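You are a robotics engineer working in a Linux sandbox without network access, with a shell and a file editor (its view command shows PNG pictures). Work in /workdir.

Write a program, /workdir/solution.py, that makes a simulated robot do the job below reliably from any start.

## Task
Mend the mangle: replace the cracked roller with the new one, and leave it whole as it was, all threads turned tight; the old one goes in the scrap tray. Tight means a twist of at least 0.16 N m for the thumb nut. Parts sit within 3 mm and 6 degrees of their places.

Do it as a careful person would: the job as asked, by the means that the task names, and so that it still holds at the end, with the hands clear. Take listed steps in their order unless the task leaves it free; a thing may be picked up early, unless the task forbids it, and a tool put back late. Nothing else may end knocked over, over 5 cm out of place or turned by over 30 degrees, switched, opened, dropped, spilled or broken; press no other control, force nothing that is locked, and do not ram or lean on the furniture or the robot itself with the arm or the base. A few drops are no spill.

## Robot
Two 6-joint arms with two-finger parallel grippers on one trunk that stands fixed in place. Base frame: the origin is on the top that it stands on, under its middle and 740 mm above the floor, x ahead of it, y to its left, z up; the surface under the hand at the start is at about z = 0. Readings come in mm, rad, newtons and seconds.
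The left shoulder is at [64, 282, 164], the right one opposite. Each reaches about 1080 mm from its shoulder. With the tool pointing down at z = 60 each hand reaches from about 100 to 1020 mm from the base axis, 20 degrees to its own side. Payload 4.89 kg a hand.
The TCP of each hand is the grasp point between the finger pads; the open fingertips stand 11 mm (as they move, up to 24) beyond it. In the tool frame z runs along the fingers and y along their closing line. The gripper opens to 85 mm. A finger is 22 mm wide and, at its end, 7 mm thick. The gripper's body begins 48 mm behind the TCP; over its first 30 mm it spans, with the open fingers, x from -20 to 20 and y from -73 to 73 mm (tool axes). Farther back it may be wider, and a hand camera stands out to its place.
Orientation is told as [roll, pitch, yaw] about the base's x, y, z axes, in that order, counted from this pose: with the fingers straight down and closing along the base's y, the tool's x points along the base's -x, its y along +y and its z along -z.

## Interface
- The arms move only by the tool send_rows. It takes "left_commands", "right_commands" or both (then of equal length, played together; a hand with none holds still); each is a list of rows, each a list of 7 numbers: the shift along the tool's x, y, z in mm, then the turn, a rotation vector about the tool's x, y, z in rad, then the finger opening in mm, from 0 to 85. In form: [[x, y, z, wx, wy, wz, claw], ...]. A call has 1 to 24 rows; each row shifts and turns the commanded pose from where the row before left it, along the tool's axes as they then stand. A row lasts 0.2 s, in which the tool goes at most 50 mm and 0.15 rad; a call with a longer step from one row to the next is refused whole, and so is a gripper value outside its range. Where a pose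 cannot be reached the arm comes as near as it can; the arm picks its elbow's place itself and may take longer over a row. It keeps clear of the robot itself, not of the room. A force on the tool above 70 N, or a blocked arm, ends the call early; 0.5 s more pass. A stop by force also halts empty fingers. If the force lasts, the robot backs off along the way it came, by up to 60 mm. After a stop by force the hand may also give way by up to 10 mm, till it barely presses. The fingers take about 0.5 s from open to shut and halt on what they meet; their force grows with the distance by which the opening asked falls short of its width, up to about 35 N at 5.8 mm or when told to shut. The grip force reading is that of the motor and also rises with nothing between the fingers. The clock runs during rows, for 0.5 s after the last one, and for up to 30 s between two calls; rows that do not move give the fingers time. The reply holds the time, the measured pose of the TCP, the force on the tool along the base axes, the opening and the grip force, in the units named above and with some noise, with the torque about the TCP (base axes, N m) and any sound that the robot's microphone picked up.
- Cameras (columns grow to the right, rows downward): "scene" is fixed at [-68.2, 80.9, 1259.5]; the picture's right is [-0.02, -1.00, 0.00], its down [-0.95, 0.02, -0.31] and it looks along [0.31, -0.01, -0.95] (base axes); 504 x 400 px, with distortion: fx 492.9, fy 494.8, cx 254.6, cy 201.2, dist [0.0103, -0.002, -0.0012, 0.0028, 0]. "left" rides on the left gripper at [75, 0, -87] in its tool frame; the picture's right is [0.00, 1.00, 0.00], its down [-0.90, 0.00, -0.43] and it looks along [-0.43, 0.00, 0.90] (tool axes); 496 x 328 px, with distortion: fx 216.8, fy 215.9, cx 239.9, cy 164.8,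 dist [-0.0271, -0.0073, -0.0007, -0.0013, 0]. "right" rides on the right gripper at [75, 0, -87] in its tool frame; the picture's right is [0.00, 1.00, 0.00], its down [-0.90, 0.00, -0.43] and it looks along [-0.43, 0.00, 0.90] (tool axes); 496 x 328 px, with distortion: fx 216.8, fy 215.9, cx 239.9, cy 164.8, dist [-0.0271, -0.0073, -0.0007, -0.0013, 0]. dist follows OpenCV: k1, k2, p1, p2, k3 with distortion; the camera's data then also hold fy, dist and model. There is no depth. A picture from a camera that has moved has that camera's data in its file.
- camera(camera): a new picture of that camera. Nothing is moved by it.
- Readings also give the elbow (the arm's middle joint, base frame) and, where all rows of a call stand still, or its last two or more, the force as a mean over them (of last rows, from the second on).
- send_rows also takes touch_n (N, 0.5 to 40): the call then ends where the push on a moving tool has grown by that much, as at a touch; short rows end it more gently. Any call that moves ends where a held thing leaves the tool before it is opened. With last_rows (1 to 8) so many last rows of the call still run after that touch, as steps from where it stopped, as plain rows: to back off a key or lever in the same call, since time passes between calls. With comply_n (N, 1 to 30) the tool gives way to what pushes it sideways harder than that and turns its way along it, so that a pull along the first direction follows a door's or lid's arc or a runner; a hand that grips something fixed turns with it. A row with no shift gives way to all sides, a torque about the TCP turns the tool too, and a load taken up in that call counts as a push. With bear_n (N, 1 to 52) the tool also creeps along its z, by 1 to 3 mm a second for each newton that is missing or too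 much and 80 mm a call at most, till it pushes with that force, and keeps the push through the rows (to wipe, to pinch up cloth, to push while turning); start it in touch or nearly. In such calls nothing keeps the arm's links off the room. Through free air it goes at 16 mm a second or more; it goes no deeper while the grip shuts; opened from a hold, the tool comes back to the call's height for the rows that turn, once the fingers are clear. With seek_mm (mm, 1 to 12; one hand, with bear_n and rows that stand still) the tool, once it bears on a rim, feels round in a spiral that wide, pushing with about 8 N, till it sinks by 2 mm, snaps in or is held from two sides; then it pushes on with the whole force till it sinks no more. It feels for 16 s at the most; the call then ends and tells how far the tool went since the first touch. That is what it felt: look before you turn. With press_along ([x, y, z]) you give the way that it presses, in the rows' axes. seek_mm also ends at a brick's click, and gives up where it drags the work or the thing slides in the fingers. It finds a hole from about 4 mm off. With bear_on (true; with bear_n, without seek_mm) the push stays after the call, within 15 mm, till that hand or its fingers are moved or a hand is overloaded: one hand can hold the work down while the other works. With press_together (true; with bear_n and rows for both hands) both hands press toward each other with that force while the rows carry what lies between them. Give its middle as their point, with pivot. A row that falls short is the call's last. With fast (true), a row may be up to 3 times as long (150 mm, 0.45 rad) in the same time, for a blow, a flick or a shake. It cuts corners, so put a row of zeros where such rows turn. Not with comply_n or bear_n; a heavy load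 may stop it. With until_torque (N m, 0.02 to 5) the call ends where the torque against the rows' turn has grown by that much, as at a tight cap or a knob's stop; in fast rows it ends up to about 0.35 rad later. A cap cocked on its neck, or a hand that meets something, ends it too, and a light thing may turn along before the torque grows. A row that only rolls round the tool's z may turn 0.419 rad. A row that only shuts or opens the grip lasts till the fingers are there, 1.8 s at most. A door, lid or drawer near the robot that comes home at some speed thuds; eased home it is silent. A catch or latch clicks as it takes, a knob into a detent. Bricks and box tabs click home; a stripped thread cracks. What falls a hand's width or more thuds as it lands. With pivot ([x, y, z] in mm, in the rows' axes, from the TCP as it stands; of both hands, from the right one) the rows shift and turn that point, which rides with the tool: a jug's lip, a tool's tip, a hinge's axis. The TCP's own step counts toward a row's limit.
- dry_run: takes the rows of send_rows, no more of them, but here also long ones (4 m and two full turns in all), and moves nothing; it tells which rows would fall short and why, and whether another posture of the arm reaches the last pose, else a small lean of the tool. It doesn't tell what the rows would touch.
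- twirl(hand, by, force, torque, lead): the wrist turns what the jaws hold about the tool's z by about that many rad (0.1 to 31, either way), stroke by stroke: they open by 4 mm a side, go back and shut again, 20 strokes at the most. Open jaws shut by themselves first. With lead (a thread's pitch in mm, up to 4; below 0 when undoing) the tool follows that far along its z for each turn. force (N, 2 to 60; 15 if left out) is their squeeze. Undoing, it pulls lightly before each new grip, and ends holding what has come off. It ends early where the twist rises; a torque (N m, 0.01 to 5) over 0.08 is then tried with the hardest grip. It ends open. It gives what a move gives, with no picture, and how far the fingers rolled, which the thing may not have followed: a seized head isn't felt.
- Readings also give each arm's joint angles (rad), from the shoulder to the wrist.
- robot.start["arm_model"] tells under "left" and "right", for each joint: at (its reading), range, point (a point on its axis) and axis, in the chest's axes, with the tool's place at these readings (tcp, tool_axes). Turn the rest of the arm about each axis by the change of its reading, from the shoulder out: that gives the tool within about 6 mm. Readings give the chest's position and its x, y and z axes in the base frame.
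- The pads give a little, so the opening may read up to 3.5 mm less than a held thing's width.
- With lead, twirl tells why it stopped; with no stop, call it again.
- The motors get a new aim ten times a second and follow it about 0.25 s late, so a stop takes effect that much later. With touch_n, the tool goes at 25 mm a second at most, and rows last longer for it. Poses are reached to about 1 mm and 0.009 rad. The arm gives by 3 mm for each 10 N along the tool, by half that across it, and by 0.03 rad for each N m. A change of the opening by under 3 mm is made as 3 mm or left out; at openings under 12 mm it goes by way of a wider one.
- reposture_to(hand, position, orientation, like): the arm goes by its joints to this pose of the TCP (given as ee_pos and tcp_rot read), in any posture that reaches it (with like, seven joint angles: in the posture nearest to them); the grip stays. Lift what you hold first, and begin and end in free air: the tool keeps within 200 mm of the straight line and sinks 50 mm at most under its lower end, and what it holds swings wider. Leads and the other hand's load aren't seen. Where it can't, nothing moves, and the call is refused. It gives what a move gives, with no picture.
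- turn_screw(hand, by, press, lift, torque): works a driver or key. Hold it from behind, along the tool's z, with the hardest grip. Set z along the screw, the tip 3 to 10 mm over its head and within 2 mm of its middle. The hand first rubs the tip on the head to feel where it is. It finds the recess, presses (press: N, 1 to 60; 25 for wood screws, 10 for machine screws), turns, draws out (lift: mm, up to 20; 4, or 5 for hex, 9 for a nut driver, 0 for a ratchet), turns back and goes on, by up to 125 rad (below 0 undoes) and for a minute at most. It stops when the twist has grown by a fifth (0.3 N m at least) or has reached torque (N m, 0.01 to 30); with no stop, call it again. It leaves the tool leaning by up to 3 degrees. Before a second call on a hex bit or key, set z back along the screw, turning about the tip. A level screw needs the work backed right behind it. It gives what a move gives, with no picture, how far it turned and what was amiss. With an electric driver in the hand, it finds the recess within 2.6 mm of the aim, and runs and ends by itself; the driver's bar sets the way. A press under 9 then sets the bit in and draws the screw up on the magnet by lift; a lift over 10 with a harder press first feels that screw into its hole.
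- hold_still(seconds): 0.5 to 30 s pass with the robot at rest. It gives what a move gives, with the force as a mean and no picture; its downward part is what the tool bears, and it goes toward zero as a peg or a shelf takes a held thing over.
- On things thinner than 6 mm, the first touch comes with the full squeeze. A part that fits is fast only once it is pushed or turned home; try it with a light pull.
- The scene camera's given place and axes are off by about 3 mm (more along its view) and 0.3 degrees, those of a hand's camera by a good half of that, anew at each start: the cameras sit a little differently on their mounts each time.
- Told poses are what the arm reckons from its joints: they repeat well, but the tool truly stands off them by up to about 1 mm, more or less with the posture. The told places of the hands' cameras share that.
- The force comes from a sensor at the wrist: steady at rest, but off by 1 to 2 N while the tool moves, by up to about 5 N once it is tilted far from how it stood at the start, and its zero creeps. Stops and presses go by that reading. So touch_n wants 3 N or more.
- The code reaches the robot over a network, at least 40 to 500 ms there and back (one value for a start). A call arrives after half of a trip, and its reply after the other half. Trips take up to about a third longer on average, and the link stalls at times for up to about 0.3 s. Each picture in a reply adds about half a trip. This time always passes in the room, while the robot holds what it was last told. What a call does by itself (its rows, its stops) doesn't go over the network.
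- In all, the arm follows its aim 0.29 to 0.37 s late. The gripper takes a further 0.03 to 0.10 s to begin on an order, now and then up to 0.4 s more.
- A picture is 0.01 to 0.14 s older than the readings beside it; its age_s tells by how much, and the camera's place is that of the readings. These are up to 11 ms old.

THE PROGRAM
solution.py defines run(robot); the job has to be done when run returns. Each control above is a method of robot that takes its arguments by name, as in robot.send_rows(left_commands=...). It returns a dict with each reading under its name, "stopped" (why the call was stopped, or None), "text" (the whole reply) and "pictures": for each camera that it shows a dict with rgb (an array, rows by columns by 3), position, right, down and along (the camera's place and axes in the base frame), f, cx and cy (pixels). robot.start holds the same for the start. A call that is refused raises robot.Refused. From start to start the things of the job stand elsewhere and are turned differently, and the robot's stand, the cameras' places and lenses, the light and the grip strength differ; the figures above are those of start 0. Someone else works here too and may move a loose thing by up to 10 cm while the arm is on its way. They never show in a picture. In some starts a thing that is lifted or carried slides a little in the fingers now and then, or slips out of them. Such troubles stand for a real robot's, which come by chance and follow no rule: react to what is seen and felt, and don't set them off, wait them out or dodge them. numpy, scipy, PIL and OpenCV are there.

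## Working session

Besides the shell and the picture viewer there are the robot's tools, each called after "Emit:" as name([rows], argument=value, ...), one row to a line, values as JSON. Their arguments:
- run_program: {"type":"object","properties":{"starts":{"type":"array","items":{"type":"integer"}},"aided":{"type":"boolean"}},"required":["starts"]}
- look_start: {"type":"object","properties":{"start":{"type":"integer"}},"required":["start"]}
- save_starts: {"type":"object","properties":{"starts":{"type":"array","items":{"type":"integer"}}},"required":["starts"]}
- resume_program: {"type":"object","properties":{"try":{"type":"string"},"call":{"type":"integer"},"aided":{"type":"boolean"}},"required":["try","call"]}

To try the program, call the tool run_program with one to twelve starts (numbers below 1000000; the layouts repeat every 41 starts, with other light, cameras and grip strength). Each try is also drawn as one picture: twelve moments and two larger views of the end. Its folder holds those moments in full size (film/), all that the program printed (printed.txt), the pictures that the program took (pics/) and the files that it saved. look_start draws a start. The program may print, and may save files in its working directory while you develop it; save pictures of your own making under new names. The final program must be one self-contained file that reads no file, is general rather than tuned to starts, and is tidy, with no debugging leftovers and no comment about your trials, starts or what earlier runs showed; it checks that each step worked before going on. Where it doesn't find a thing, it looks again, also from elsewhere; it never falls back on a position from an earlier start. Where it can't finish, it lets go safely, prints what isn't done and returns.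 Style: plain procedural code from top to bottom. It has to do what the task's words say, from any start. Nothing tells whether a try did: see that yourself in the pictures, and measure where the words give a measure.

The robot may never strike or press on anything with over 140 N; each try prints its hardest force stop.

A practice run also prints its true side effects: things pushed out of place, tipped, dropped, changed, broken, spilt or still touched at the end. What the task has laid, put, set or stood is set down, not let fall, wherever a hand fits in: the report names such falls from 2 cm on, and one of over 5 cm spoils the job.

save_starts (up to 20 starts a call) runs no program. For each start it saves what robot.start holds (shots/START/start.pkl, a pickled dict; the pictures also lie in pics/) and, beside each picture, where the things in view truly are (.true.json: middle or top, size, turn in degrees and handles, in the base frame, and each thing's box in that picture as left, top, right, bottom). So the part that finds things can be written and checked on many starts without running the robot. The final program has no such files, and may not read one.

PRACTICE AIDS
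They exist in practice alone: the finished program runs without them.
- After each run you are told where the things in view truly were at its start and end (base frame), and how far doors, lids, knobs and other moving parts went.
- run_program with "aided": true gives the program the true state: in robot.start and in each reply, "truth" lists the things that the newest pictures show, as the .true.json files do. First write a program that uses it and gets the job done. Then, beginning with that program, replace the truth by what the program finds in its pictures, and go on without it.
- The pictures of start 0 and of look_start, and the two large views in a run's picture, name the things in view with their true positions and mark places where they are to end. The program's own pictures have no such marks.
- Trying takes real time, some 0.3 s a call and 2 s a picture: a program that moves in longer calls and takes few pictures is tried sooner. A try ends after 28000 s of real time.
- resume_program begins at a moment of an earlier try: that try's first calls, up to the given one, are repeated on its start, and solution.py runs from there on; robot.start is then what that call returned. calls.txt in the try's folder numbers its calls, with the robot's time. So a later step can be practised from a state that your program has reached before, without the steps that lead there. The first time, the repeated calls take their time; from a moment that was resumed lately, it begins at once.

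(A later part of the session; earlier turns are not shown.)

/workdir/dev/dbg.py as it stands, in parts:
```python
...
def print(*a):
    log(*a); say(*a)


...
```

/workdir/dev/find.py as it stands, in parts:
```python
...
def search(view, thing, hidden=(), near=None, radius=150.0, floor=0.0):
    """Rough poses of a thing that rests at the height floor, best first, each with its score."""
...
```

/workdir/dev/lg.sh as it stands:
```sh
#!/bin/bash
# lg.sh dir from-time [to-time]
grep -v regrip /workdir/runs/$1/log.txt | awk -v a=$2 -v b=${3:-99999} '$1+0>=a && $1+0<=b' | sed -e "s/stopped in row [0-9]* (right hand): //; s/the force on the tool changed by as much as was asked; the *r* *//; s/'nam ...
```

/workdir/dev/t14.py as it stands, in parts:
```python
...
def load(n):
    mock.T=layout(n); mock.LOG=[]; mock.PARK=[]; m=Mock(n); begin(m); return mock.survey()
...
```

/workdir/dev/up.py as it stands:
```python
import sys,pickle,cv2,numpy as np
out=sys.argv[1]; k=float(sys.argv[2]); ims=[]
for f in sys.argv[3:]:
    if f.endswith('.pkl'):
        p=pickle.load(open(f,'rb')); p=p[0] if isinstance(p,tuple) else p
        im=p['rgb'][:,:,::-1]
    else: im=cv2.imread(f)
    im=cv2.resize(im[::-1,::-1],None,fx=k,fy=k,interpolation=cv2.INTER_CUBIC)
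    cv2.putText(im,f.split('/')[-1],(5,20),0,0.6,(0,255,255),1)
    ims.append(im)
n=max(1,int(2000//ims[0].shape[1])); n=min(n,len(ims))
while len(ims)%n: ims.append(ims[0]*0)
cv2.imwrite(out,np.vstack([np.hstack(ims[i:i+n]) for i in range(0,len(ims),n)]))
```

View /workdir/runs/019_start11/film.png

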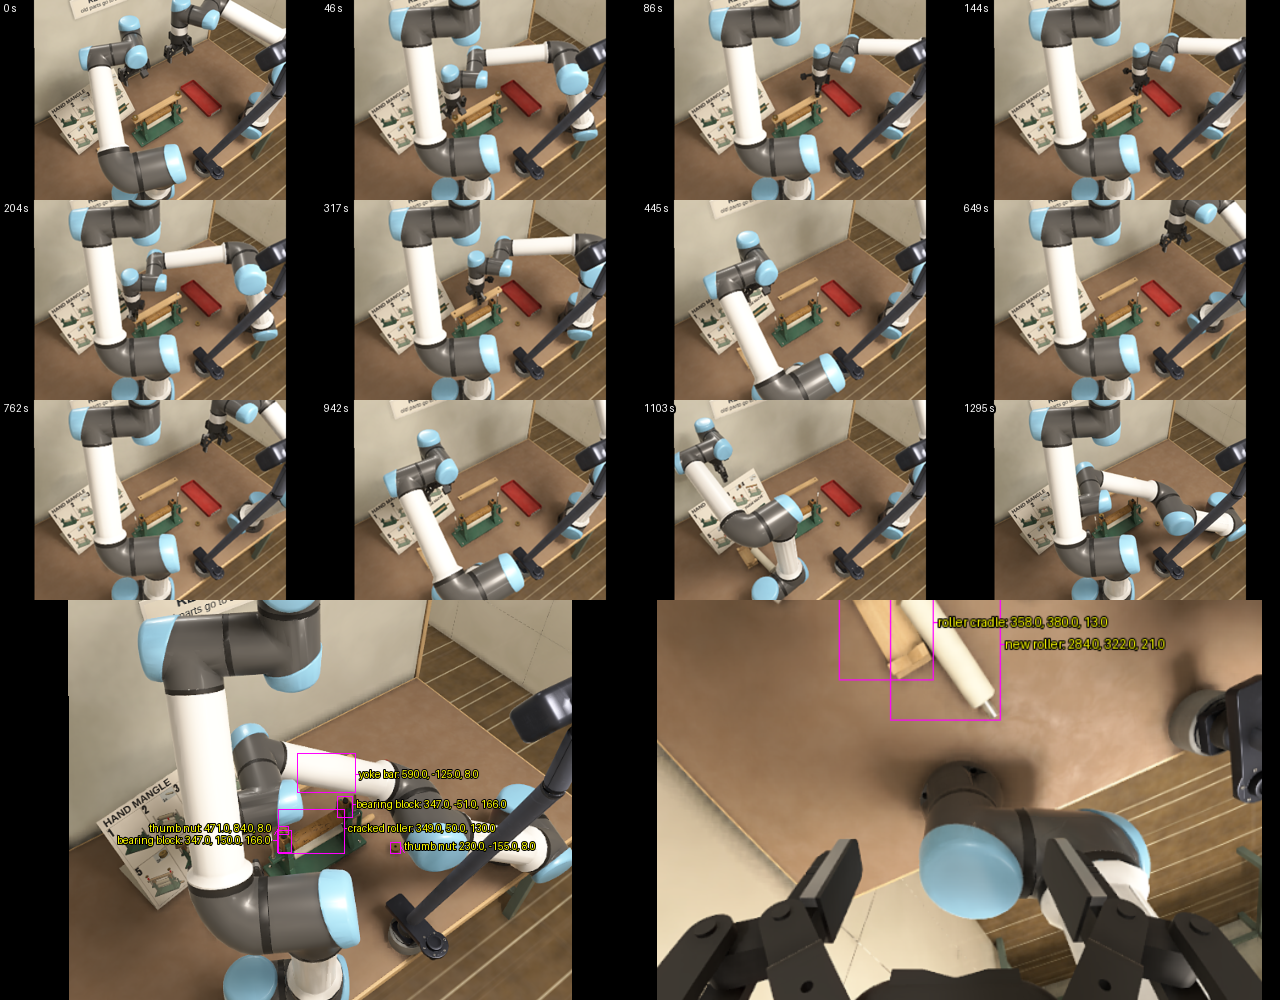

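```bash
cd /workdir/dev; ls ../runs/019_start11/ | grep -E "p02[0-9]|p04[0-4]"; python3 up.py v.png 1.3 $(ls ../runs/019_start11/p0{20,21,24,25,26,27,42,43,44}_*.pkl); grep survey ../runs/019_start11/log.txt | cut -c1-600
```

```text
p020_tour_left.pkl
p021_tour_left.pkl
p022_examine_right.pkl
p023_examine_right.pkl
p024_tour_left.pkl
p025_examine_left.pkl
p026_examine_left.pkl
p027_examine_left.pkl
p028_tour_right.pkl
p029_tour_right.pkl
p040_tour_left.pkl
p041_examine_left.pkl
p042_examine_left.pkl
p043_examine_left.pkl
p044_examine_left.pkl
48 survey [347.9  49.8   0. ] -0.0001 right table [[131.40185801516432, -744.7289866097718], [800.089707898513, 849.2793459412416]] crank [ 347.9 -145.2   48. ] room [array([-15.,   0.,  60.]), array([-108.,    0.,  560.]), array([850.1,   0. , 500. ]), array([565.8, 311.1, 131. ]), array([656.2, 328.3, 133. ]), array([610. , 319.6,  40. ])] {'the scrap tray': array([ 368. , -300.9,   15. ]), 'the new roller': array([281.7, 321.3,  21. ]), 'the cradle': array([356., 378.,  13.])}
```

View /workdir/dev/v.png

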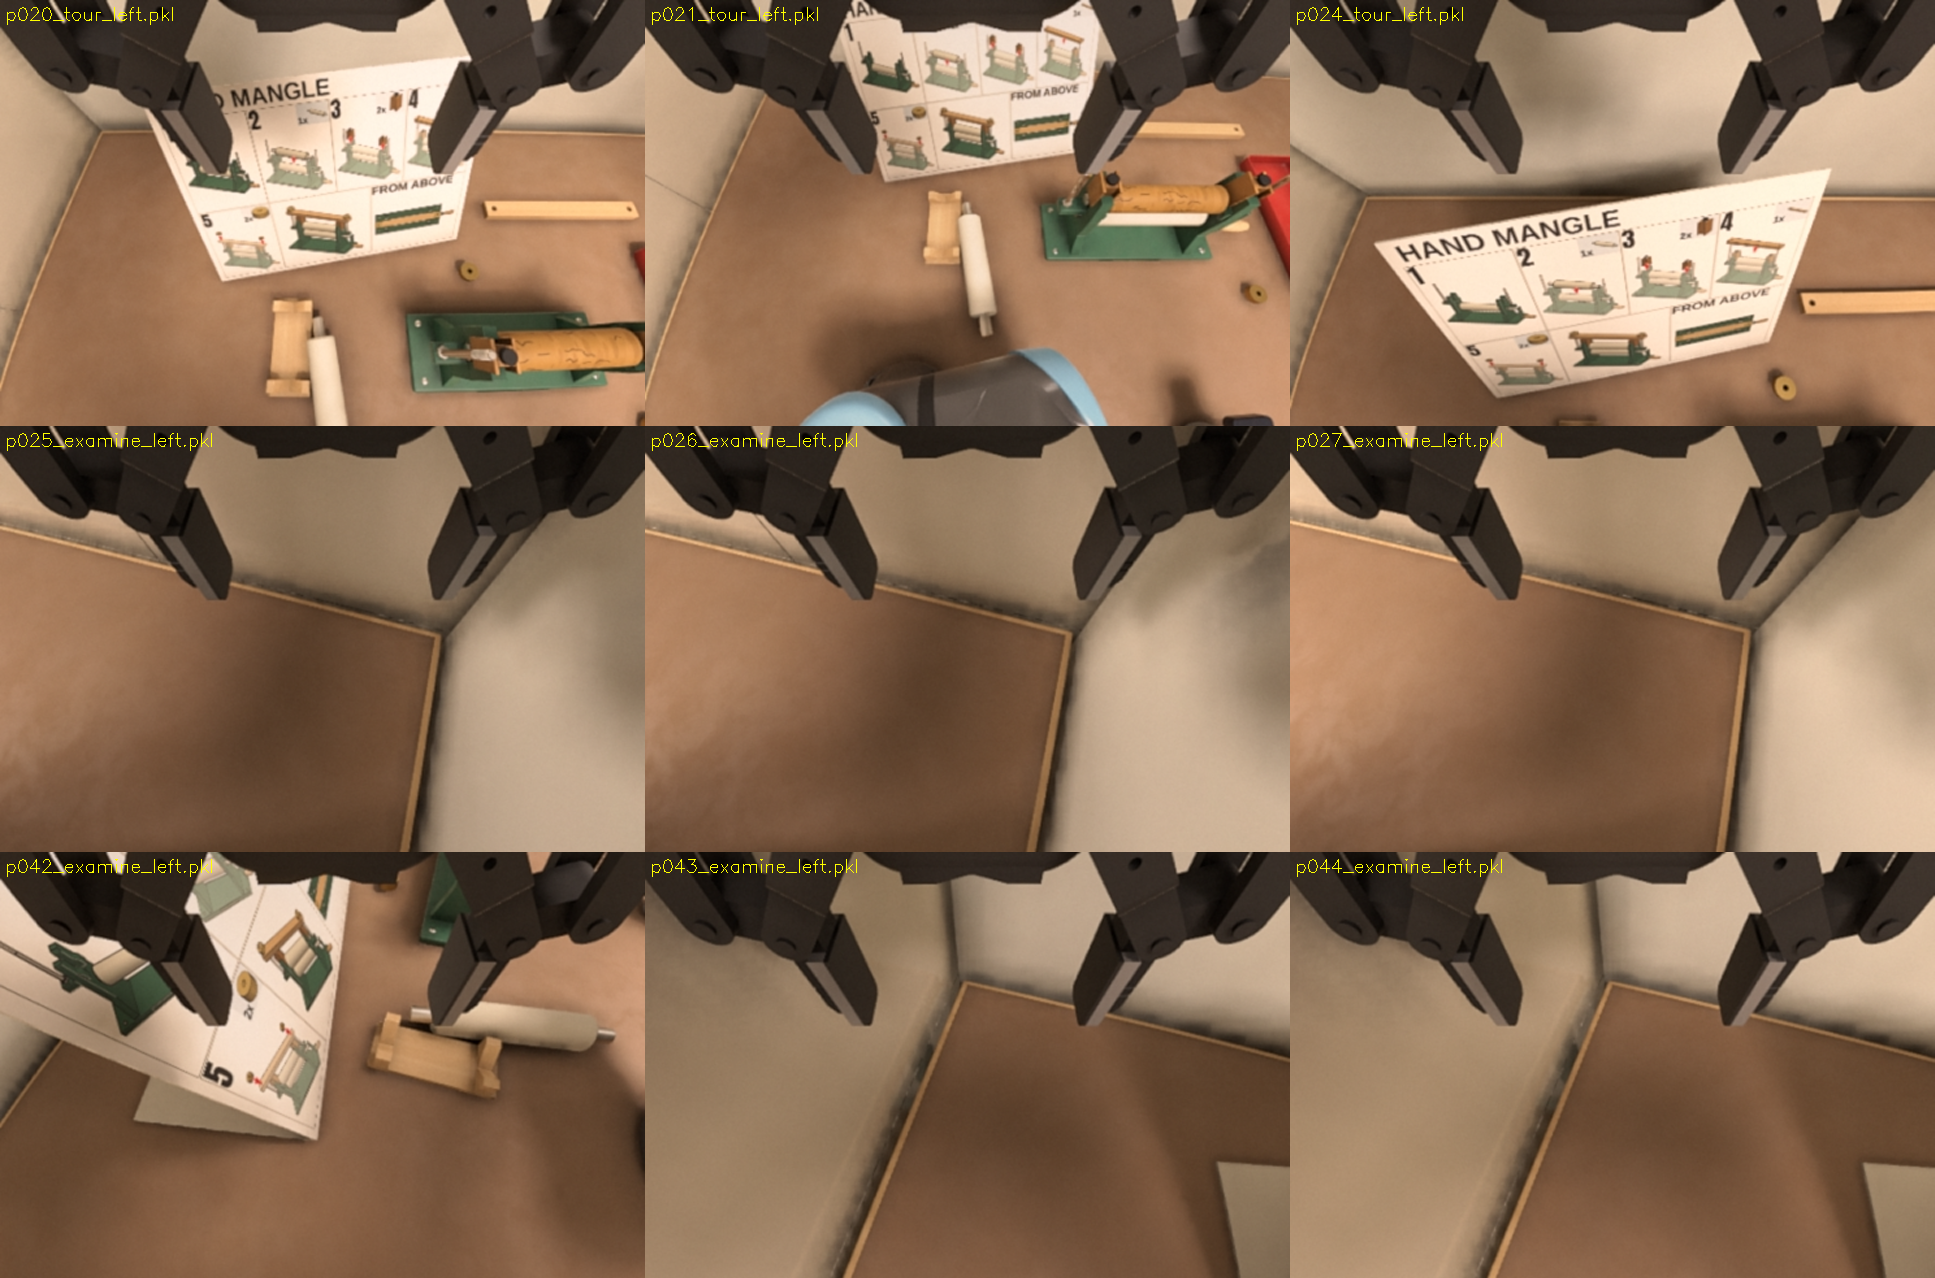

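```bash
cd /workdir/runs; for d in 018* 019*; do echo -n "$d "; grep " survey " $d/log.txt | python3 -c "
import sys,re
l=sys.stdin.read(); m=re.search(r'survey \[(.*?)\].*table (\[\[.*?\]\])',l); import numpy as np; print(m[1], np.round(eval(m[2])).tolist())"; done; grep -H DROPPED 0{0,1}[0-8]*/log.txt | grep -v 019 | cut -c1-130 | head -50
```

```text
018_start1  348.5 -249.9    0.  [[131.0, -1035.0], [800.0, 548.0]]
018_start14 298.1 -50.1   0.  [[131.0, -844.0], [753.0, 754.0]]
018_start30 347.9 -50.3   0.  [[129.0, -841.0], [795.0, 748.0]]
018_start32 198.  200.1   0.  [[131.0, -592.0], [651.0, 991.0]]
018_start33 248.1 250.    0.  [[131.0, -541.0], [698.0, 1018.0]]
018_start37 248.6 250.4   0.  [[132.0, -542.0], [701.0, 1040.0]]
018_start39 298.   -0.1   0.  [[131.0, -791.0], [750.0, 800.0]]
018_start4 248.  149.9   0.  [[133.0, -643.0], [698.0, 947.0]]
018_start40 347.2  50.1   0.  [[131.0, -736.0], [797.0, 849.0]]
018_start5 247.9 149.9   0.  [[132.0, -642.0], [702.0, 945.0]]
018_start7 348.3  49.6   0.  [[131.0, -740.0], [794.0, 853.0]]
018_start9 297.9  49.9   0.  [[131.0, -737.0], [747.0, 853.0]]
019_start10 297.7 -50.    0.  [[132.0, -839.0], [747.0, 755.0]]
019_start11 347.9  49.8   0.  [[131.0, -745.0], [800.0, 849.0]]
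019_start12 346.8 -50.1   0.  [[131.0, -840.0], [796.0, 753.0]]
019_start13 347.7  49.5   0.  [[132.0, -741.0], [796.0, 852.0]]
019_start15 298.1  -0.2   0.  [[129.0, -792.0], [748.0, 801.0]]
019_start16 347.7  49.8   0.  [[130.0, -743.0], [797.0, 846.0]]
019_start17 297.7  -0.6   0.  [[132.0, -792.0], [751.0, 803.0]]
019_start2 347.8   0.2   0.  [[128.0, -792.0], [798.0, 801.0]]
019_start20 298.9  -0.1   0.  [[131.0, -791.0], [751.0, 797.0]]
019_start3 298.1  -0.1   0.  [[132.0, -794.0], [749.0, 800.0]]
019_start6 348.4  49.7   0.  [[130.0, -740.0], [797.0, 847.0]]
019_start8 298.3  -0.3   0.  [[129.0, -792.0], [747.0, 797.0]]
017_start0/log.txt:201 DROPPED the right nut r [298.1, -87.0, 268.3] [-0.002, 0.007, -0.002] F[-0.2, -0.5, -0.3] T[0.09, -0.03, 0.
017_start0/log.txt:221 DROPPED the right nut r [297.7, -88.0, 289.8] [0.0, -0.004, -0.002] F[0.4, -0.4, -0.1] T[0.07, 0.06, 0.01] 
018_start30/log.txt:487 DROPPED the new roller r [502.2, -11.5, 266.1] [0.0, 0.002, -1.584] F[-0.4, -0.8, -0.1] T[0.1, -0.06, -0.0
018_start32/log.txt:352 DROPPED the yoke r [471.4, -60.2, 111.1] [0.003, 0.0, 1.576] F[-0.3, -0.1, 0.3] T[0.01, -0.02, 0.0] op 0.0
018_start32/log.txt:560 DROPPED the right block r [558.9, 148.4, 265.0] [0.0, 0.009, 0.005] F[0.1, -0.2, -0.5] T[0.01, 0.03, 0.0] 
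018_start37/log.txt:349 DROPPED the yoke r [589.5, 136.8, 99.0] [0.0, 0.002, 1.569] F[0.2, -0.5, 0.7] T[0.06, 0.01, -0.01] op 0.0 
018_start5/log.txt:380 DROPPED the right block r [330.0, 60.9, 314.7] [0.0, 0.002, 1.363] F[-0.8, -0.2, 0.2] T[0.02, -0.12, -0.02]grep: 00[0-8]*/log.txt: No such file or directory
```

```bash
cd /workdir/dev; W=210 ./lg.sh 019_start8 0 | grep -v "STOP {'touch" | grep -v "hold p" | tail -75
```

```text
395 lay_down True [ 440. -111.7 27. ] [ 1. -0.1 -0.1]
398 == bring left block table
398 plan left block table right [298.2 99.7 190.5] [ 0. 0. 90.] jaw 48 off [ 0. 0. 24.5] way [[0, 0, 37]] 0.0s
413 take p7 True r [298.2, 99.7, 227.3] [0.002, 0.004, 1.566] F[-0.3, 0.7, -1.1] op 31.9 
423 lay_down True [440. -21.7 27. ] [0.5 0.6 0.1]
426 == bring cracked roller tray
431 make_out p8 scrap tray [ 318.2 -345. 15. ] yaw 0.0 z [0. 0. 1.] | err [0.2 0. 0. ] tyaw -90.0 tilt 0
431 plan cracked roller tray right [298.3 -0.3 138. ] [ 0. 0. 90.] jaw 58 off [0. 0. 8.] way [[0, 0, 57]] 0.0s
446 take p8 True r [298.3, -0.5, 193.9] [0.002, -0.002, 1.573] F[-0.1, 0.1, -4.6] op 41.5 
458 lay_down True [ 318.2 -345. 25. ] [0. 0.3 1.8]
466 make_out p9 scrap tray [ 316.2 -345. 15. ] yaw 0.0 z [0. 0. 1.] | err [-1.8 0. 0. ] tyaw -90.0 tilt 0
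472 sight p10 x1 cracked roller [ 318.2 -344.7 10. ] -> [ 319.5 -343.5 22.2] yaw -0.5 z [0. 0. 1.] | err [ 0.5 -0.5 -2.8] tyaw 180.0 tilt 1 0.4s
472 == bring new roller seat
482 sight p11 x1 new roller [371.3 233.8 10. ] -> [370.7 234.5 19.7] yaw -174.2 z [0. 0. 1.] | err [-0.3 -0.5 -1.3] tyaw -174.0 tilt 0 0.4s
482 plan new roller seat left [370.7 234.5 27.7] [0. 0. 5.8] jaw 58 off [0. 0. 8.] way [[0, 0, 45]] 0.0s
512 take p12 True [370.2 235. 20.7] yaw -174.2 z [0. 0. 1.] | err [-0.8 0. -0.3] tyaw -174.0 tilt 0 l [369.1, 234.3, 74] [-0.005, 0.007, 0.108] F[0.3, -0.3, -4.7] op 41.5 
529 fit_in True [-0.5 1. -0.2]
531 == bring right block seat
551 sight p14 x1 right block [ 441. -111.8 10. ] -> [ 441.1 -112.4 27. ] yaw -0.5 z [0. 0. 1.] | err [ 0.1 -0.4 0. ] tyaw 180.0 tilt 0 0.5s
551 plan right block seat right [ 441.1 -112.4 51.5] [ 0. 0. 179.5] jaw 48 off [ 0. 0. 24.5] way [[0, 0, 45]] 0.2s
573 take p15 True [ 442.1 -111.7 27. ] yaw 179.3 z [0. 0. 1.] | err [1.1 0.3 0. ] tyaw 180.0 tilt 0 r [442.3, -111.6, 96.2] [0, -0.005, 3.124] F[-0.3, -0.1, -1] op 31.9 
592 fit_in True [ 0.4 -0.1 -0.8]
595 == bring left block seat
600 sight p17 x1 left block [440.5 -21.1 10. ] -> [440. -21.5 27. ] yaw -179.7 z [0. 0. 1.] | err [-0. -0.5 0. ] tyaw 0.0 tilt 0 0.5s
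600 plan left block seat right [440. -21.5 51.5] [ 0. 0. -179.7] jaw 48 off [ 0. 0. 24.5] way [[0, 0, 45]] 0.0s
618 take p18 True [441. -20.7 27. ] yaw 180.0 z [0. 0. 1.] | err [1. 0.3 0. ] tyaw 0.0 tilt 0 r [441.7, -20.5, 96.5] [0.004, -0.002, -3.138] F[-0.3, -0.3, -0.8] op 31.9 
632 fit_in True [ 0.2 0.3 -0.2]
634 == bring yoke seat
641 sight p20 x1 yoke [ 530.9 -110.7 10. ] -> [ 531. -108.9 5.2] yaw -88.9 z [0. 0. 1.] | err [ 1. 2.1 -2.8] tyaw -89.0 tilt 0 0.7s
641 plan yoke seat right [ 531. -108.9 22.9] [ 0. 0. 91.1] jaw 48 off [ 0. 0. 17.8] way [[0, 0, 45]] 0.0s
656 take p21 True [ 530.4 -109.9 6.8] yaw 91.1 z [0. 0. 1.] | err [ 0.4 1.1 -1.2] tyaw -89.0 tilt 0 r [530, -110, 70.7] [0.003, 0.005, 1.592] F[-0.4, -0.1, -2.5] op 31.9 
663 DROPPED yoke r [299.3, 0, 278.7] [0.005, -0.002, 1.564] F[-0.6, 0.3, -0.4] op 0.0 
671 plan yoke seat right [298.3 -0.3 218.8] [ 0. 0. 90.] jaw 48 off [ 0. 0. 17.8] way [[0, 0, 48]] 0.0s
684 take p21 True r [298.2, -0.3, 267.3] [0.005, -0.003, 1.573] F[-0.1, 0.1, -2.2] op 31.6 
692 fit_in True [0.2 0.2 1. ]
695 == bring right nut seat
700 sight p23 x1 right nut [ 409.6 -201.8 10. ] -> [ 410.1 -202.4 8. ] yaw -76.5 z [0. 0. 1.] | err [ 1.1 -0.4 -0. ] tyaw -79.0 tilt 0 0.4s
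700 plan right nut seat right [ 410.1 -202.4 26.5] [ 0. 0. 13.5] jaw 45 off [ 0. 0. 18.5] way [[0, 0, 45]] 0.0s
716 take p24 False [ 409.6 -201.9 8. ] yaw 103.5 z [0. 0. 1.] | err [ 0.6 0.1 -0. ] tyaw -79.0 tilt 0 r [409.7, -201.3, 70.7] [0.007, 0.002, 0.234] F[0, 0.2, -0.9] op 45.1 
722 sight p25 x1 right nut [ 409.6 -201.9 10. ] -> [ 458.8 -246.6 8. ] yaw 130.5 z [0. 0. 1.] | err [-0.2 -0.6 -0. ] tyaw -75.0 tilt 0 0.4s
726 sight p26 x1 right nut [ 458.8 -246.6 8. ] -> [ 459.1 -246.6 8. ] yaw -20.5 z [0. 0. 1.] | err [ 0.1 -0.6 -0. ] tyaw -75.0 tilt 0 0.4s
732 sight p27 x2 right nut [ 459.1 -246.6 8. ] -> [ 459.4 -246.6 8. ] yaw 19.5 z [0. 0. 1.] | err [ 0.4 -0.6 -0. ] tyaw -75.0 tilt 0 0.7s
739 sight p28 x3 right nut [ 459.4 -246.6 8. ] -> [ 459.7 -246.3 8. ] yaw 27.0 z [0. 0. 1.] | err [ 0.7 -0.3 0. ] tyaw -75.0 tilt 0 1.2s
739 plan right nut seat right [ 459.7 -246.3 26.5] [ 0. 0. 87.] jaw 45 off [ 0. 0. 18.5] way [[0, 0, 45]] 0.0s
754 DROPPED right nut r [459.4, -245.8, 53.2] [0.002, 0.007, 1.518] F[-0.4, 0.1, -0.8] op 0.0 
765 sight p30 x1 right nut [ 459.4 -245.9 10. ] -> [ 460.3 -247.2 8. ] yaw 120.0 z [0. 0. 1.] | err [ 0.3 -0.2 -0. ] tyaw -70.0 tilt 0 0.3s
771 sight p31 x2 right nut [ 460.3 -247.2 8. ] -> [ 460. -247.6 8. ] yaw -21.0 z [0. 0. 1.] | err [-0. -0.6 -0. ] tyaw -70.0 tilt 0 0.6s
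778 sight p32 x3 right nut [ 460. -247.6 8. ] -> [ 459.9 -247.4 8. ] yaw 119.3 z [0. 0. 1.] | err [-0.1 -0.4 0. ] tyaw -70.0 tilt 0 1.1s
778 plan right nut seat right [ 459.9 -247.4 26.5] [ 0. 0. 89.3] jaw 45 off [ 0. 0. 18.5] way [[0, 0, 45]] 0.0s
794 take p33 True [ 459.8 -247.5 8. ] yaw 119.3 z [0. 0. 1.] | err [-0.2 -0.5 0. ] tyaw -70.0 tilt 0 r [459.4, -246.8, 72] [0.003, 0, 1.553] F[-0.5, -0.3, -1.3] op 27.6 
808 fit_in True [-0.6 0.1 0.9]
862 STOP {'until_torque': 0.15} torque grew by amount asked; commanded pose is r [298, -136.4, 240.3] [-0.002, 0.002, -1.181] F[0.3, 0.9, -0.9] op 27.6 
938 twist 0.24 r [297.7, -137.3, 236.8] [0.009, -0.003, 0.494] F[-2.8, -4.7, 2.8] op 27.6 
948 STOP {'until_torque': 0.15} torque grew by amount asked; commanded pose is r [298.4, -137.4, 239.4] [0, -0.005, 1.963] F[-0.2, -0.1, -0.7] op 28.8 
1018 twist 0.010000000000000002 r [297.5, -137.1, 239.1] [0.002, -0.003, 0.488] F[-3.3, 2.6, -0.4] op 27.6 
1028 STOP {'until_torque': 0.15} torque grew by amount asked; commanded pose is r [298, -137.1, 237.5] [-0.003, -0.002, 2.595] F[-0.2, 0.4, -0.6] op 29.5 
1098 twist 0.05 r [297.9, -137, 237.3] [-0.002, -0.002, 1.141] F[-0.3, 0.2, -0.5] op 29.5 
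1106 STOP {'until_torque': 0.15} torque grew by amount asked; commanded pose is r [298.2, -137.7, 236.7] [-0.001, -0.002, 2.002] F[-0.5, -0.1, -0.8] op 30.0 
1176 twist 0.05 r [297.7, -137, 236.2] [0, -0.002, 0.525] F[-3.5, 2.8, -0.2] op 30.0 
1186 STOP {'until_torque': 0.15} torque grew by amount asked; commanded pose is r [298.2, -137.1, 235.1] [-0.005, -0.014, 2.822] F[-0.4, 0, -0.2] op 27.6 
1256 twist 0.07 r [298.3, -136.8, 234.8] [0.006, -0.007, 1.353] F[-0.5, 0, -0.2] op 27.6 
1263 STOP {'until_torque': 0.15} torque grew by amount asked; commanded pose is r [298.2, -137, 234.9] [-0.002, 0.002, 2.011] F[0, -0.3, -0.7] op 29.5 
1334 twist 0.06 r [298, -137, 234.5] [0, -0.002, 0.539] F[-0.4, 0.1, -0.6] op 29.5 
1343 STOP {'until_torque': 0.15} torque grew by amount asked; commanded pose is r [298.1, -137, 235.5] [0, -0.004, 1.225] F[-0.5, 0.2, -0.8] op 27.6 
1368 twist 0.49 r [298.2, -136.9, 235.4] [0, -0.002, 0.737] F[-0.1, -0.4, -0.9] op 27.6 
1371 right nut is tight at 0.49 N m
1371 == bring left nut seat
1375 sight p36 x1 left nut [439.9 68.3 10. ] -> [440.5 67.6 8. ] yaw 13.8 z [0. 0. 1.] | err [ 0.5 -0.4 -0. ] tyaw -67.0 tilt 0 0.3s
1375 plan left nut seat right [440.5 67.6 26.5] [ 0. 0. 43.8] jaw 45 off [ 0. 0. 18.5] way [[0, 0, 45]] 0.0s
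1390 take p37 True [440.1 68.3 8. ] yaw -166.2 z [0. 0. 1.] | err [ 0.1 0.3 -0. ] tyaw -67.0 tilt 0 r [439.6, 68.1, 71.7] [-0.005, 0, 0.768] F[-0.4, -0.1, -1.5] op 27.6 
1400 fit_in True [-0.1 0.6 0.1]
1486 STOP {'until_torque': 0.15} torque grew by amount asked; commanded pose is r [298, 137.2, 236.7] [-0.002, 0.002, -0.695] F[-1, -0.4, -0.7] op 27.6 
1502 twist 0.56 r [298.4, 136.4, 235.4] [0, 0, 2.302] F[-0.4, -0.2, -0.6] op 27.6 
1505 left nut is tight at 0.56 N m
1515 The mangle is mended.
```

```bash
cd /workdir/runs/019_start8; awk '$1+0>=805 && $1+0<=1505' log.txt | grep -E "regrip|STOP|twist" | sed -e "s/stopped in row \([0-9]*\) (right hand): the torque grew by the amount asked; commanded pose is/row\1/" | cut -c1-170; grep -iE "nut|thread" printed.txt | head; ls
```

```text
808   STOP {'touch_n': 8} stopped in row 6 (right hand): the force on the tool changed by as much as was asked; the  r [297.7, -136.9, 246.0] [-0.004, -0.003, -0.001] F[-
822   regrip 225.0 [-0.3  0.2 -0.6] r [297.6, -137.1, 243.4] [-0.002, 0.0, -2.88] F[-0.5, 0.8, -0.3] T[0.02, -0.04, -0.01] op 29.5 
835   regrip 223.9 [-0.6 -0.  -0.7] r [298.7, -136.6, 242.3] [-0.002, 0.002, -2.885] F[-1.2, 1.8, -0.2] T[0.02, -0.09, -0.01] op 29.5 
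846   regrip 222.8 [-0.2 -0.1 -0.4] r [298.6, -137.0, 241.4] [0.0, 0.004, -2.885] F[0.0, -0.3, -0.4] T[0.01, -0.08, -0.01] op 27.6 
858   regrip 221.7 [-0.5 -0.  -0.6] r [298.5, -136.7, 240.9] [-0.002, -0.002, -2.881] F[-0.6, 0.2, -0.3] T[-0.01, -0.1, 0.01] op 27.6 
862   STOP {'until_torque': 0.15} stopped in row 14 (right hand): the torque grew by the amount asked; the commanded pose is r [298.0, -136.4, 240.3] [-0.002, 0.002, -1.1
868   regrip 217.0 [-0.8 -0.2  1.3] r [298.2, -137.3, 237.1] [0.0, -0.001, 1.963] F[-1.8, -1.2, 4.7] T[-0.02, -0.03, 0.0] op 27.6 
938   twist 0.24 r [297.7, -137.3, 236.8] [0.009, -0.003, 0.494] F[-2.8, -4.7, 2.8] T[0.36, 0.01, 0.18] op 27.6 
945   regrip 220.6 [-0.4 -0.2 -0.5] r [298.7, -136.8, 239.7] [-0.002, -0.004, -2.892] F[-0.6, 1.2, -0.3] T[0.01, -0.07, -0.02] op 29.5 
948   STOP {'until_torque': 0.15} stopped in row 6 (right hand): the torque grew by the amount asked; the commanded pose is  r [298.4, -137.4, 239.4] [0.0, -0.005, 1.963]
1018   twist 0.010000000000000002 r [297.5, -137.1, 239.1] [0.002, -0.003, 0.488] F[-3.3, 2.6, -0.4] T[-0.04, -0.12, 0.04] op 27.6 
1026   regrip 219.5 [-0.7  0.1 -0.5] r [297.9, -137.1, 237.6] [-0.005, 0.0, -2.883] F[-1.1, 1.9, 0.0] T[0.06, -0.05, -0.02] op 29.5 
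1028   STOP {'until_torque': 0.15} stopped in row 5 (right hand): the torque grew by the amount asked; the commanded pose is  r [298.0, -137.1, 237.5] [-0.003, -0.002, 2.
1098   twist 0.05 r [297.9, -137.0, 237.3] [-0.002, -0.002, 1.141] F[-0.3, 0.2, -0.5] T[-0.04, -0.09, 0.01] op 29.5 
1104   regrip 218.4 [-0.1 -0.2 -0.5] r [298.6, -136.9, 236.9] [-0.004, -0.001, -2.887] F[-0.6, 1.7, 0.0] T[0.22, -0.06, 0.01] op 30.0 
1106   STOP {'until_torque': 0.15} stopped in row 6 (right hand): the torque grew by the amount asked; the commanded pose is  r [298.2, -137.7, 236.7] [-0.001, -0.002, 2.
1176   twist 0.05 r [297.7, -137.0, 236.2] [0.0, -0.002, 0.525] F[-3.5, 2.8, -0.2] T[0.0, -0.13, 0.04] op 30.0 
1184   regrip 217.3 [-0.2 -0.  -0.5] r [298.9, -136.7, 235.7] [0.0, -0.005, -2.882] F[-0.8, 0.4, -0.2] T[-0.03, -0.07, -0.02] op 29.2 
1186   STOP {'until_torque': 0.15} stopped in row 4 (right hand): the torque grew by the amount asked; the commanded pose is  r [298.2, -137.1, 235.1] [-0.005, -0.014, 2.
1256   twist 0.07 r [298.3, -136.8, 234.8] [0.006, -0.007, 1.353] F[-0.5, 0.0, -0.2] T[-0.02, -0.08, 0.04] op 27.6 
1261   regrip 217.0 [-0.4 -0.5 -0.6] r [298.2, -136.9, 235.2] [0.005, 0.002, -2.892] F[-0.3, -0.5, -0.1] T[0.03, -0.06, 0.01] op 29.5 
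1263   STOP {'until_torque': 0.15} stopped in row 6 (right hand): the torque grew by the amount asked; the commanded pose is  r [298.2, -137.0, 234.9] [-0.002, 0.002, 2.0
1334   twist 0.06 r [298.0, -137.0, 234.5] [0.0, -0.002, 0.539] F[-0.4, 0.1, -0.6] T[-0.01, -0.08, 0.04] op 29.5 
1340   regrip 217.0 [ 0.  -0.4 -0.6] r [298.5, -136.9, 235.7] [-0.002, 0.004, -2.883] F[1.1, 1.9, -0.5] T[0.1, -0.02, -0.02] op 29.2 
1343   STOP {'until_torque': 0.15} stopped in row 8 (right hand): the torque grew by the amount asked; the commanded pose is  r [298.1, -137.0, 235.5] [0.0, -0.004, 1.225
1368   twist 0.49 r [298.2, -136.9, 235.4] [0.0, -0.002, 0.737] F[-0.1, -0.4, -0.9] T[-0.01, -0.07, 0.49] op 27.6 
1400   STOP {'touch_n': 8} stopped in row 6 (right hand): the force on the tool changed by as much as was asked; the  r [298.2, 137.0, 242.9] [-0.003, 0.0, 0.004] F[-0.4,
1416   regrip 225.0 [-0.4 -0.1 -0.8] r [297.5, 136.7, 243.6] [-0.002, -0.002, -2.449] F[-1.2, 1.5, -0.1] T[0.04, 0.0, -0.02] op 28.1 
1427   regrip 223.9 [-0.3 -0.1 -0.7] r [297.9, 136.7, 242.6] [-0.005, -0.003, -2.442] F[-0.5, 0.4, -0.4] T[0.0, -0.05, 0.02] op 28.1 
1438   regrip 222.8 [-0.8 -0.1 -0.6] r [297.9, 136.7, 241.4] [-0.004, -0.002, -2.447] F[-1.5, 1.4, -0.2] T[0.07, 0.0, -0.01] op 27.6 
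1449   regrip 221.7 [-0.1 -0.  -0.7] r [297.9, 137.0, 240.1] [0.004, 0.0, -2.442] F[-1.3, 1.2, -0.3] T[0.1, 0.01, 0.0] op 27.6 
1460   regrip 220.6 [-0.4  0.1 -0.9] r [297.7, 136.7, 238.9] [-0.002, 0.004, -2.435] F[-1.7, 1.6, -0.7] T[0.0, -0.05, -0.02] op 27.6 
1471   regrip 219.5 [-0.2 -0.  -0.8] r [297.0, 136.0, 237.8] [-0.002, 0.004, -2.436] F[-1.5, 1.9, -0.3] T[0.04, 0.02, 0.0] op 27.6 
1483   regrip 218.4 [-0.3 -0.1 -0.8] r [298.2, 136.9, 237.5] [-0.002, 0.002, -2.445] F[-0.5, 0.4, -0.5] T[0.07, -0.02, 0.0] op 27.6 
1486   STOP {'until_torque': 0.15} stopped in row 15 (right hand): the torque grew by the amount asked; the commanded pose is r [298.0, 137.2, 236.7] [-0.002, 0.002, -0.6
1492   regrip 217.0 [-0.2 -0.2 -0.7] r [298.6, 136.4, 235.4] [0.0, 0.0, 2.463] F[0.3, 0.2, -0.2] T[0.1, -0.05, -0.03] op 27.6 
1502   twist 0.56 r [298.4, 136.4, 235.4] [0.0, 0.0, 2.302] F[-0.4, -0.2, -0.6] T[0.06, -0.05, 0.56] op 27.6 
DROPPED the right nut
the right nut is tight at 0.49 N m
the left nut is tight at 0.56 N m
calls.txt
film
film.png
log.txt
p001_survey_left.pkl
p002_survey_right.pkl
p003_survey_right.pkl
p004_findrod_right.pkl
p005_findrod_right.pkl
p006_findrod_right.pkl
p007_examine_right.pkl
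p008_findtray_right.pkl
p009_findtray_right.pkl
p010_examine_right.pkl
p011_examine_right.pkl
p012_take_left.pkl
p013_checkhold_left.pkl
p014_examine_right.pkl
p015_take_right.pkl
p016_checkhold_right.pkl
p017_examine_right.pkl
p018_take_right.pkl
p019_checkhold_right.pkl
p020_examine_right.pkl
p021_take_right.pkl
p022_checkhold_right.pkl
p023_examine_right.pkl
p024_take_right.pkl
p025_examine_right.pkl
p026_examine_right.pkl
p027_examine_right.pkl
p028_examine_right.pkl
p029_take_right.pkl
p030_examine_right.pkl
p031_examine_right.pkl
p032_examine_right.pkl
p033_take_right.pkl
p034_checkhold_right.pkl
p035_checkhold_right.pkl
p036_examine_right.pkl
p037_take_right.pkl
p038_checkhold_right.pkl
pics
printed.txt
solution.py
```

```bash
cd /workdir/dev; ls ../runs/019_start8/film; python3 up.py v.png 1.9 ../runs/019_start8/p0{04,34,35,38}_*.pkl; python3 - <<'E'
import pickle,glob
for k in (22,34,35,36,38):
    p,t,r=pickle.load(open(glob.glob(f'/workdir/runs/019_start8/p{k:03d}*')[0],'rb'))
    print(k,[(x['name'],x['centre'],x['tilt']) for x in t if x['name'] in('yoke bar','bearing block','thumb nut','new roller')])
E
```

```text
00_0s.png
01_50s.png
02_97s.png
03_157s.png
04_244s.png
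05_375s.png
06_518s.png
07_674s.png
08_834s.png
09_1027s.png
10_1263s.png
11_1515s.png
22 [('new roller', [297.0, 1.0, 130.0], 1), ('bearing block', [299.0, 99.0, 166.0], 2), ('bearing block', [299.0, -100.0, 166.0], 2), ('yoke bar', [298.0, -1.0, 279.0], 7), ('thumb nut', [440.0, 68.0, 8.0], 0), ('thumb nut', [409.0, -202.0, 8.0], 0)]
34 [('new roller', [297.0, 1.0, 130.0], 1), ('bearing block', [299.0, 99.0, 166.0], 2), ('bearing block', [299.0, -100.0, 166.0], 2), ('yoke bar', [298.0, -1.0, 221.0], 7), ('thumb nut', [440.0, 68.0, 8.0], 0), ('thumb nut', [299.0, -137.0, 259.0], 0)]
35 [('new roller', [297.0, 1.0, 130.0], 1), ('bearing block', [299.0, 99.0, 166.0], 2), ('bearing block', [299.0, -100.0, 166.0], 2), ('yoke bar', [298.0, -1.0, 221.0], 7), ('thumb nut', [440.0, 68.0, 8.0], 0), ('thumb nut', [298.0, -137.0, 225.0], 0)]
36 [('new roller', [297.0, 1.0, 130.0], 1), ('bearing block', [299.0, 99.0, 166.0], 2), ('bearing block', [299.0, -100.0, 166.0], 2), ('yoke bar', [298.0, 0.0, 212.0], 5), ('thumb nut', [440.0, 68.0, 8.0], 0), ('thumb nut', [298.0, -137.0, 217.0], 0)]
38 [('new roller', [297.0, 1.0, 130.0], 1), ('bearing block', [299.0, 99.0, 166.0], 2), ('bearing block', [299.0, -100.0, 166.0], 2), ('yoke bar', [298.0, 0.0, 212.0], 5), ('thumb nut', [298.0, 136.0, 259.0], 0), ('thumb nut', [298.0, -137.0, 217.0], 0)]
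```

View /workdir/dev/v.png

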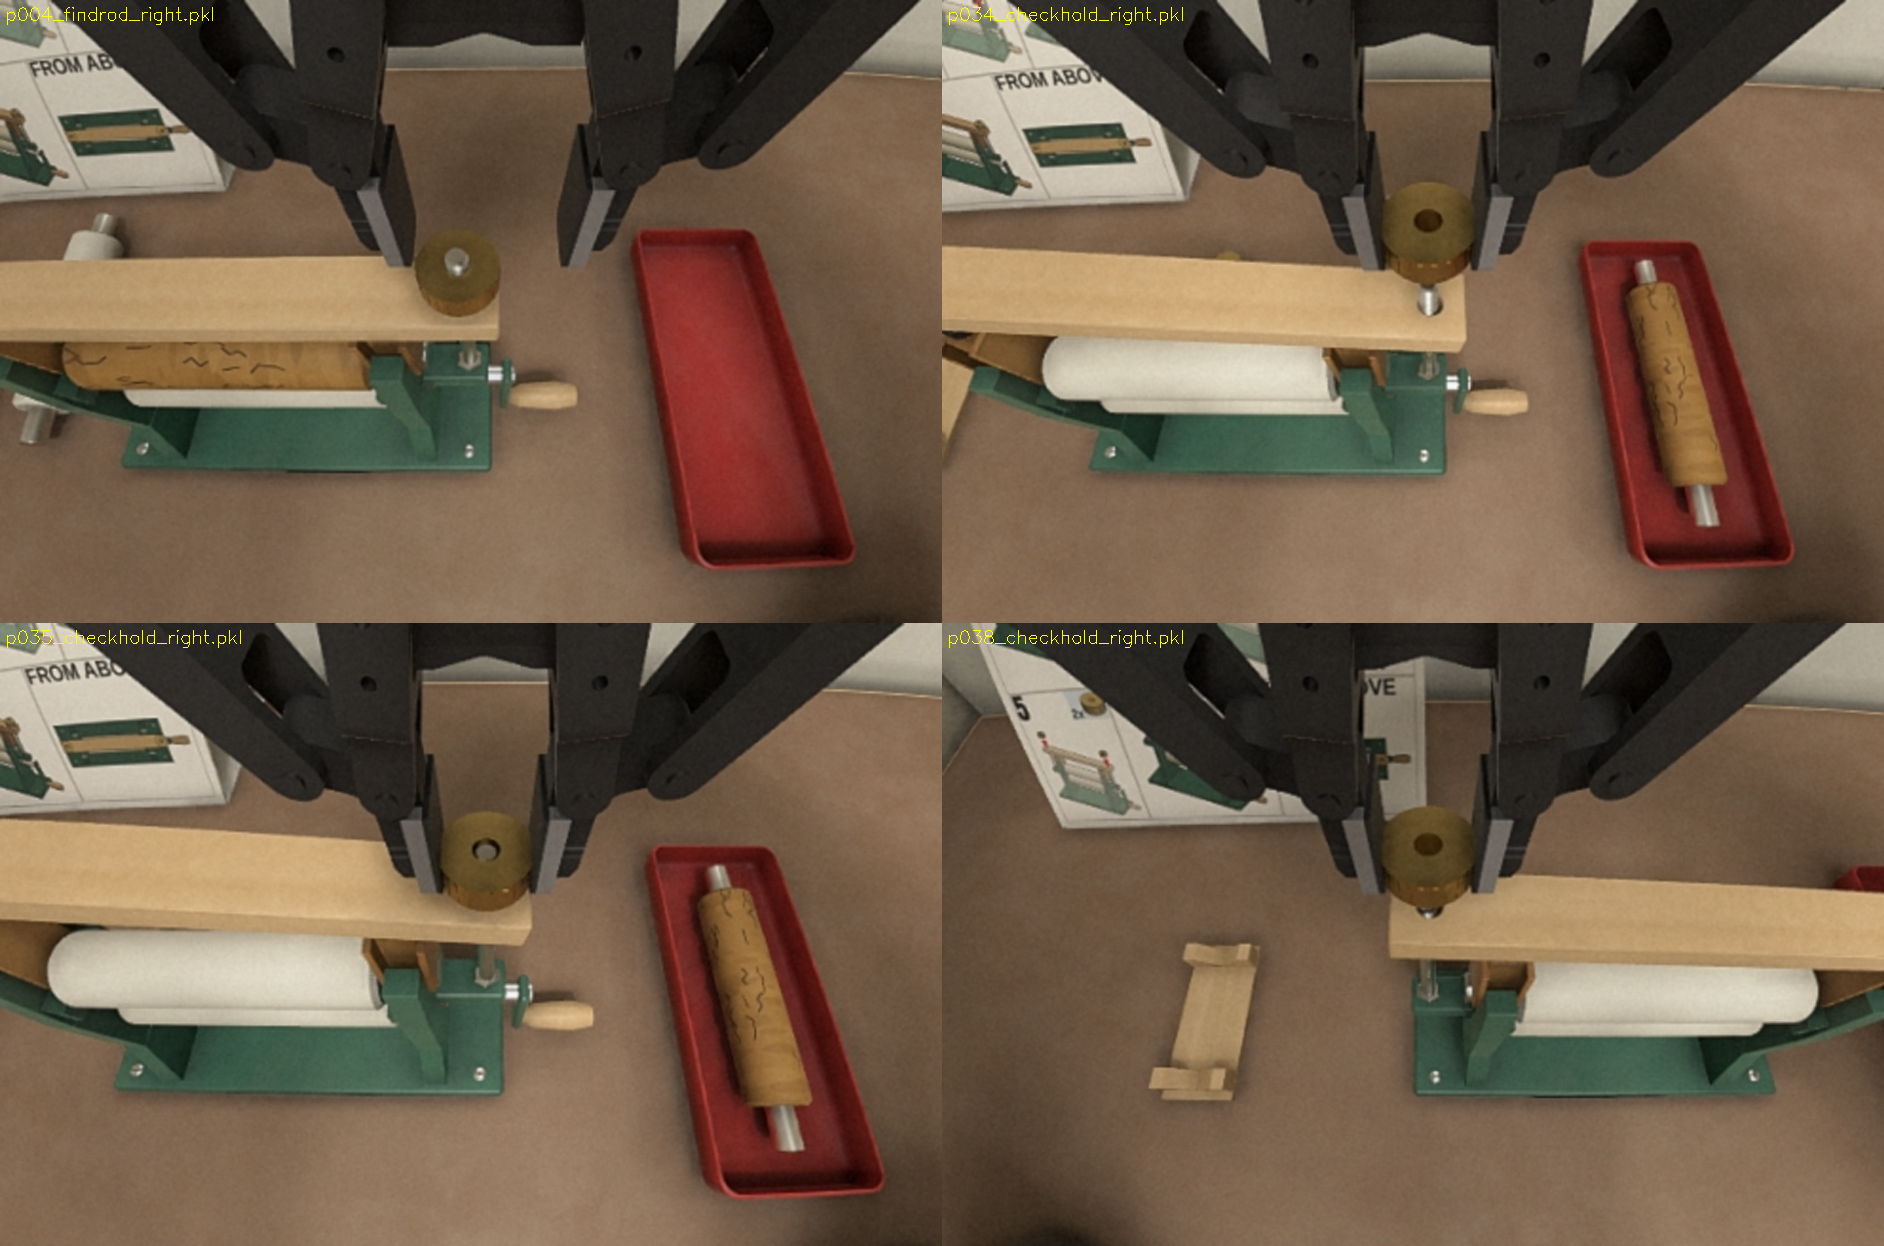

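```bash
cd /workdir/dev; for s in 10 12 2 20; do echo "--- $s"; t=$(grep DROPPED ../runs/019_start$s/log.txt | tail -1 | cut -d' ' -f1); W=230 ./lg.sh 019_start$s $t | grep -v "STOP {'touch" | head -7; done; echo; grep -h DROPPED ../runs/019*/log.txt | wc -l
```

```text
--- 10
428 DROPPED cracked roller r [302.6, -125.3, 289.1] [0.004, 0.004, 0.541] F[-0.6, 0.1, -0.4] op 0.0 
440 make_out p8 scrap tray [ 316.3 -396.8 15. ] yaw 178.8 z [0. 0. 1.] | err [-1.7 -1.8 0. ] tyaw -90.0 tilt 0
445 sight p9 x1 cracked roller [ 302.6 -125.3 10. ] -> [326.1 -56.9 24. ] yaw -18.1 z [0. 0. 1.] | err [-26.9 30.1 -66. ] tyaw -178.0 tilt 84 0.4s
449 sight p10 x1 cracked roller [326.1 -56.9 24. ] -> [322. -90.2 21. ] yaw 2.7 z [0. 0. 1.] | err [-31. -3.2 -69. ] tyaw -178.0 tilt 84 0.3s
454 sight p11 x1 cracked roller [322. -90.2 21. ] -> [322.3 -82.1 23.1] yaw -2.1 z [0. 0. 1.] | err [-30.7 4.9 -66.9] tyaw -178.0 tilt 84 0.3s
454 plan cracked roller tray NONE 13.1s
454 plan cracked roller table NONE 13.7s
--- 12
460 DROPPED cracked roller r [354.3, -176.2, 289.4] [0, 0, 1.005] F[-0, -0.1, -0] op 0.0 
471 make_out p9 scrap tray [ 368. -394.8 15. ] yaw 0.0 z [0. 0. 1.] | err [0. 0.2 0. ] tyaw -90.0 tilt 0
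476 sight p10 x1 cracked roller [ 354.3 -176.2 10. ] -> None {'cracked roller', 'centre': [299, -92, 92], 'yaw': 147, 'tilt': 53, 'foot_top_z': [-12, 196]} 0.2s
489 sight p12 x1 cracked roller [278.6 -52.1 10. ] -> None {'cracked roller', 'centre': [299, -92, 92], 'yaw': 147, 'tilt': 53, 'foot_top_z': [-12, 196]} 0.3s
500 sight p14 x1 cracked roller [324. -51. 10.] -> [ 317.7 -114.7 21.8] yaw 142.1 z [0. 0. 1.] | err [ 18.7 -22.7 -70.2] tyaw 147.0 tilt 53 0.3s
504 sight p15 x1 cracked roller [ 317.7 -114.7 21.8] -> None {'cracked roller', 'centre': [299, -92, 92], 'yaw': 147, 'tilt': 53, 'foot_top_z': [-12, 196]} 0.3s
509 sight p16 x1 cracked roller [256.9 -60.2 10. ] -> None {'cracked roller', 'centre': [299, -92, 92], 'yaw': 147, 'tilt': 53, 'foot_top_z': [-12, 196]} 0.3s
--- 2
361 DROPPED yoke r [509, -74.8, 289.5] [0, -0.002, 1.573] F[-0.8, 0, 0.1] op 0.0 
373 sight p12 x1 yoke [509. -74.8 10. ] -> [431.7 -42. 6.2] yaw -87.1 z [0. 0. 1.] | no truth 0.7s
378 sight p13 x1 yoke [431.7 -42. 6.2] -> [431.9 -41.1 5.7] yaw -87.1 z [0. 0. 1.] | no truth 0.7s
378 == bring right block table
378 plan right block table right [347.9 -99.8 190.5] [ 0. 0. -89.9] jaw 48 off [ 0. 0. 24.5] way [[0, 0, 37]] 0.0s
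396 take p13 True r [348.1, -100.5, 227.2] [0, 0, -1.567] F[-0.3, -0.6, -0.4] op 32.0 
407 lay_down True [530. -82.3 27. ] [ 0.6 -0.2 -0.3]
--- 20
484 DROPPED cracked roller l [315.1, -345.4, 108.7] [-0.003, 0.004, 0.002] F[-0.3, 0.4, -0.5] op 0.0 
509 make_out p11 scrap tray [ 356.5 -345. 15. ] yaw 0.0 z [0. 0. 1.] | err [38.5 -1. 0. ] tyaw -90.0 tilt 0
515 sight p12 x1 cracked roller [ 315.1 -345.4 10. ] -> [ 316.6 -345.4 22.9] yaw 0.0 z [0. 0. 1.] | err [ 0.6 -0.4 -2.1] tyaw 180.0 tilt 8 0.3s
515 plan cracked roller tray right [ 316.6 -345.4 30.9] [0. 0. 0.] jaw 52 off [0. 0. 8.] way [[0, 0, 45]] 0.4s
531 take p13 True [ 315.5 -345.6 25.1] yaw -0.1 z [0. 0. 1.] | err [-0.5 -0.6 0.1] tyaw 180.0 tilt 8 r [315.2, -345.8, 78.2] [0.007, 0.005, -0.004] F[-0.4, -0.6, -4.2] op 41.2 
538 lay_down True [ 356.5 -345. 25. ] [-0.2 0.2 6.6]
547 make_out p14 scrap tray [ 277.9 -345. 15. ] yaw 0.0 z [0. 0. 1.] | err [-41.1 -1. 0. ] tyaw -90.0 tilt 0

35
```

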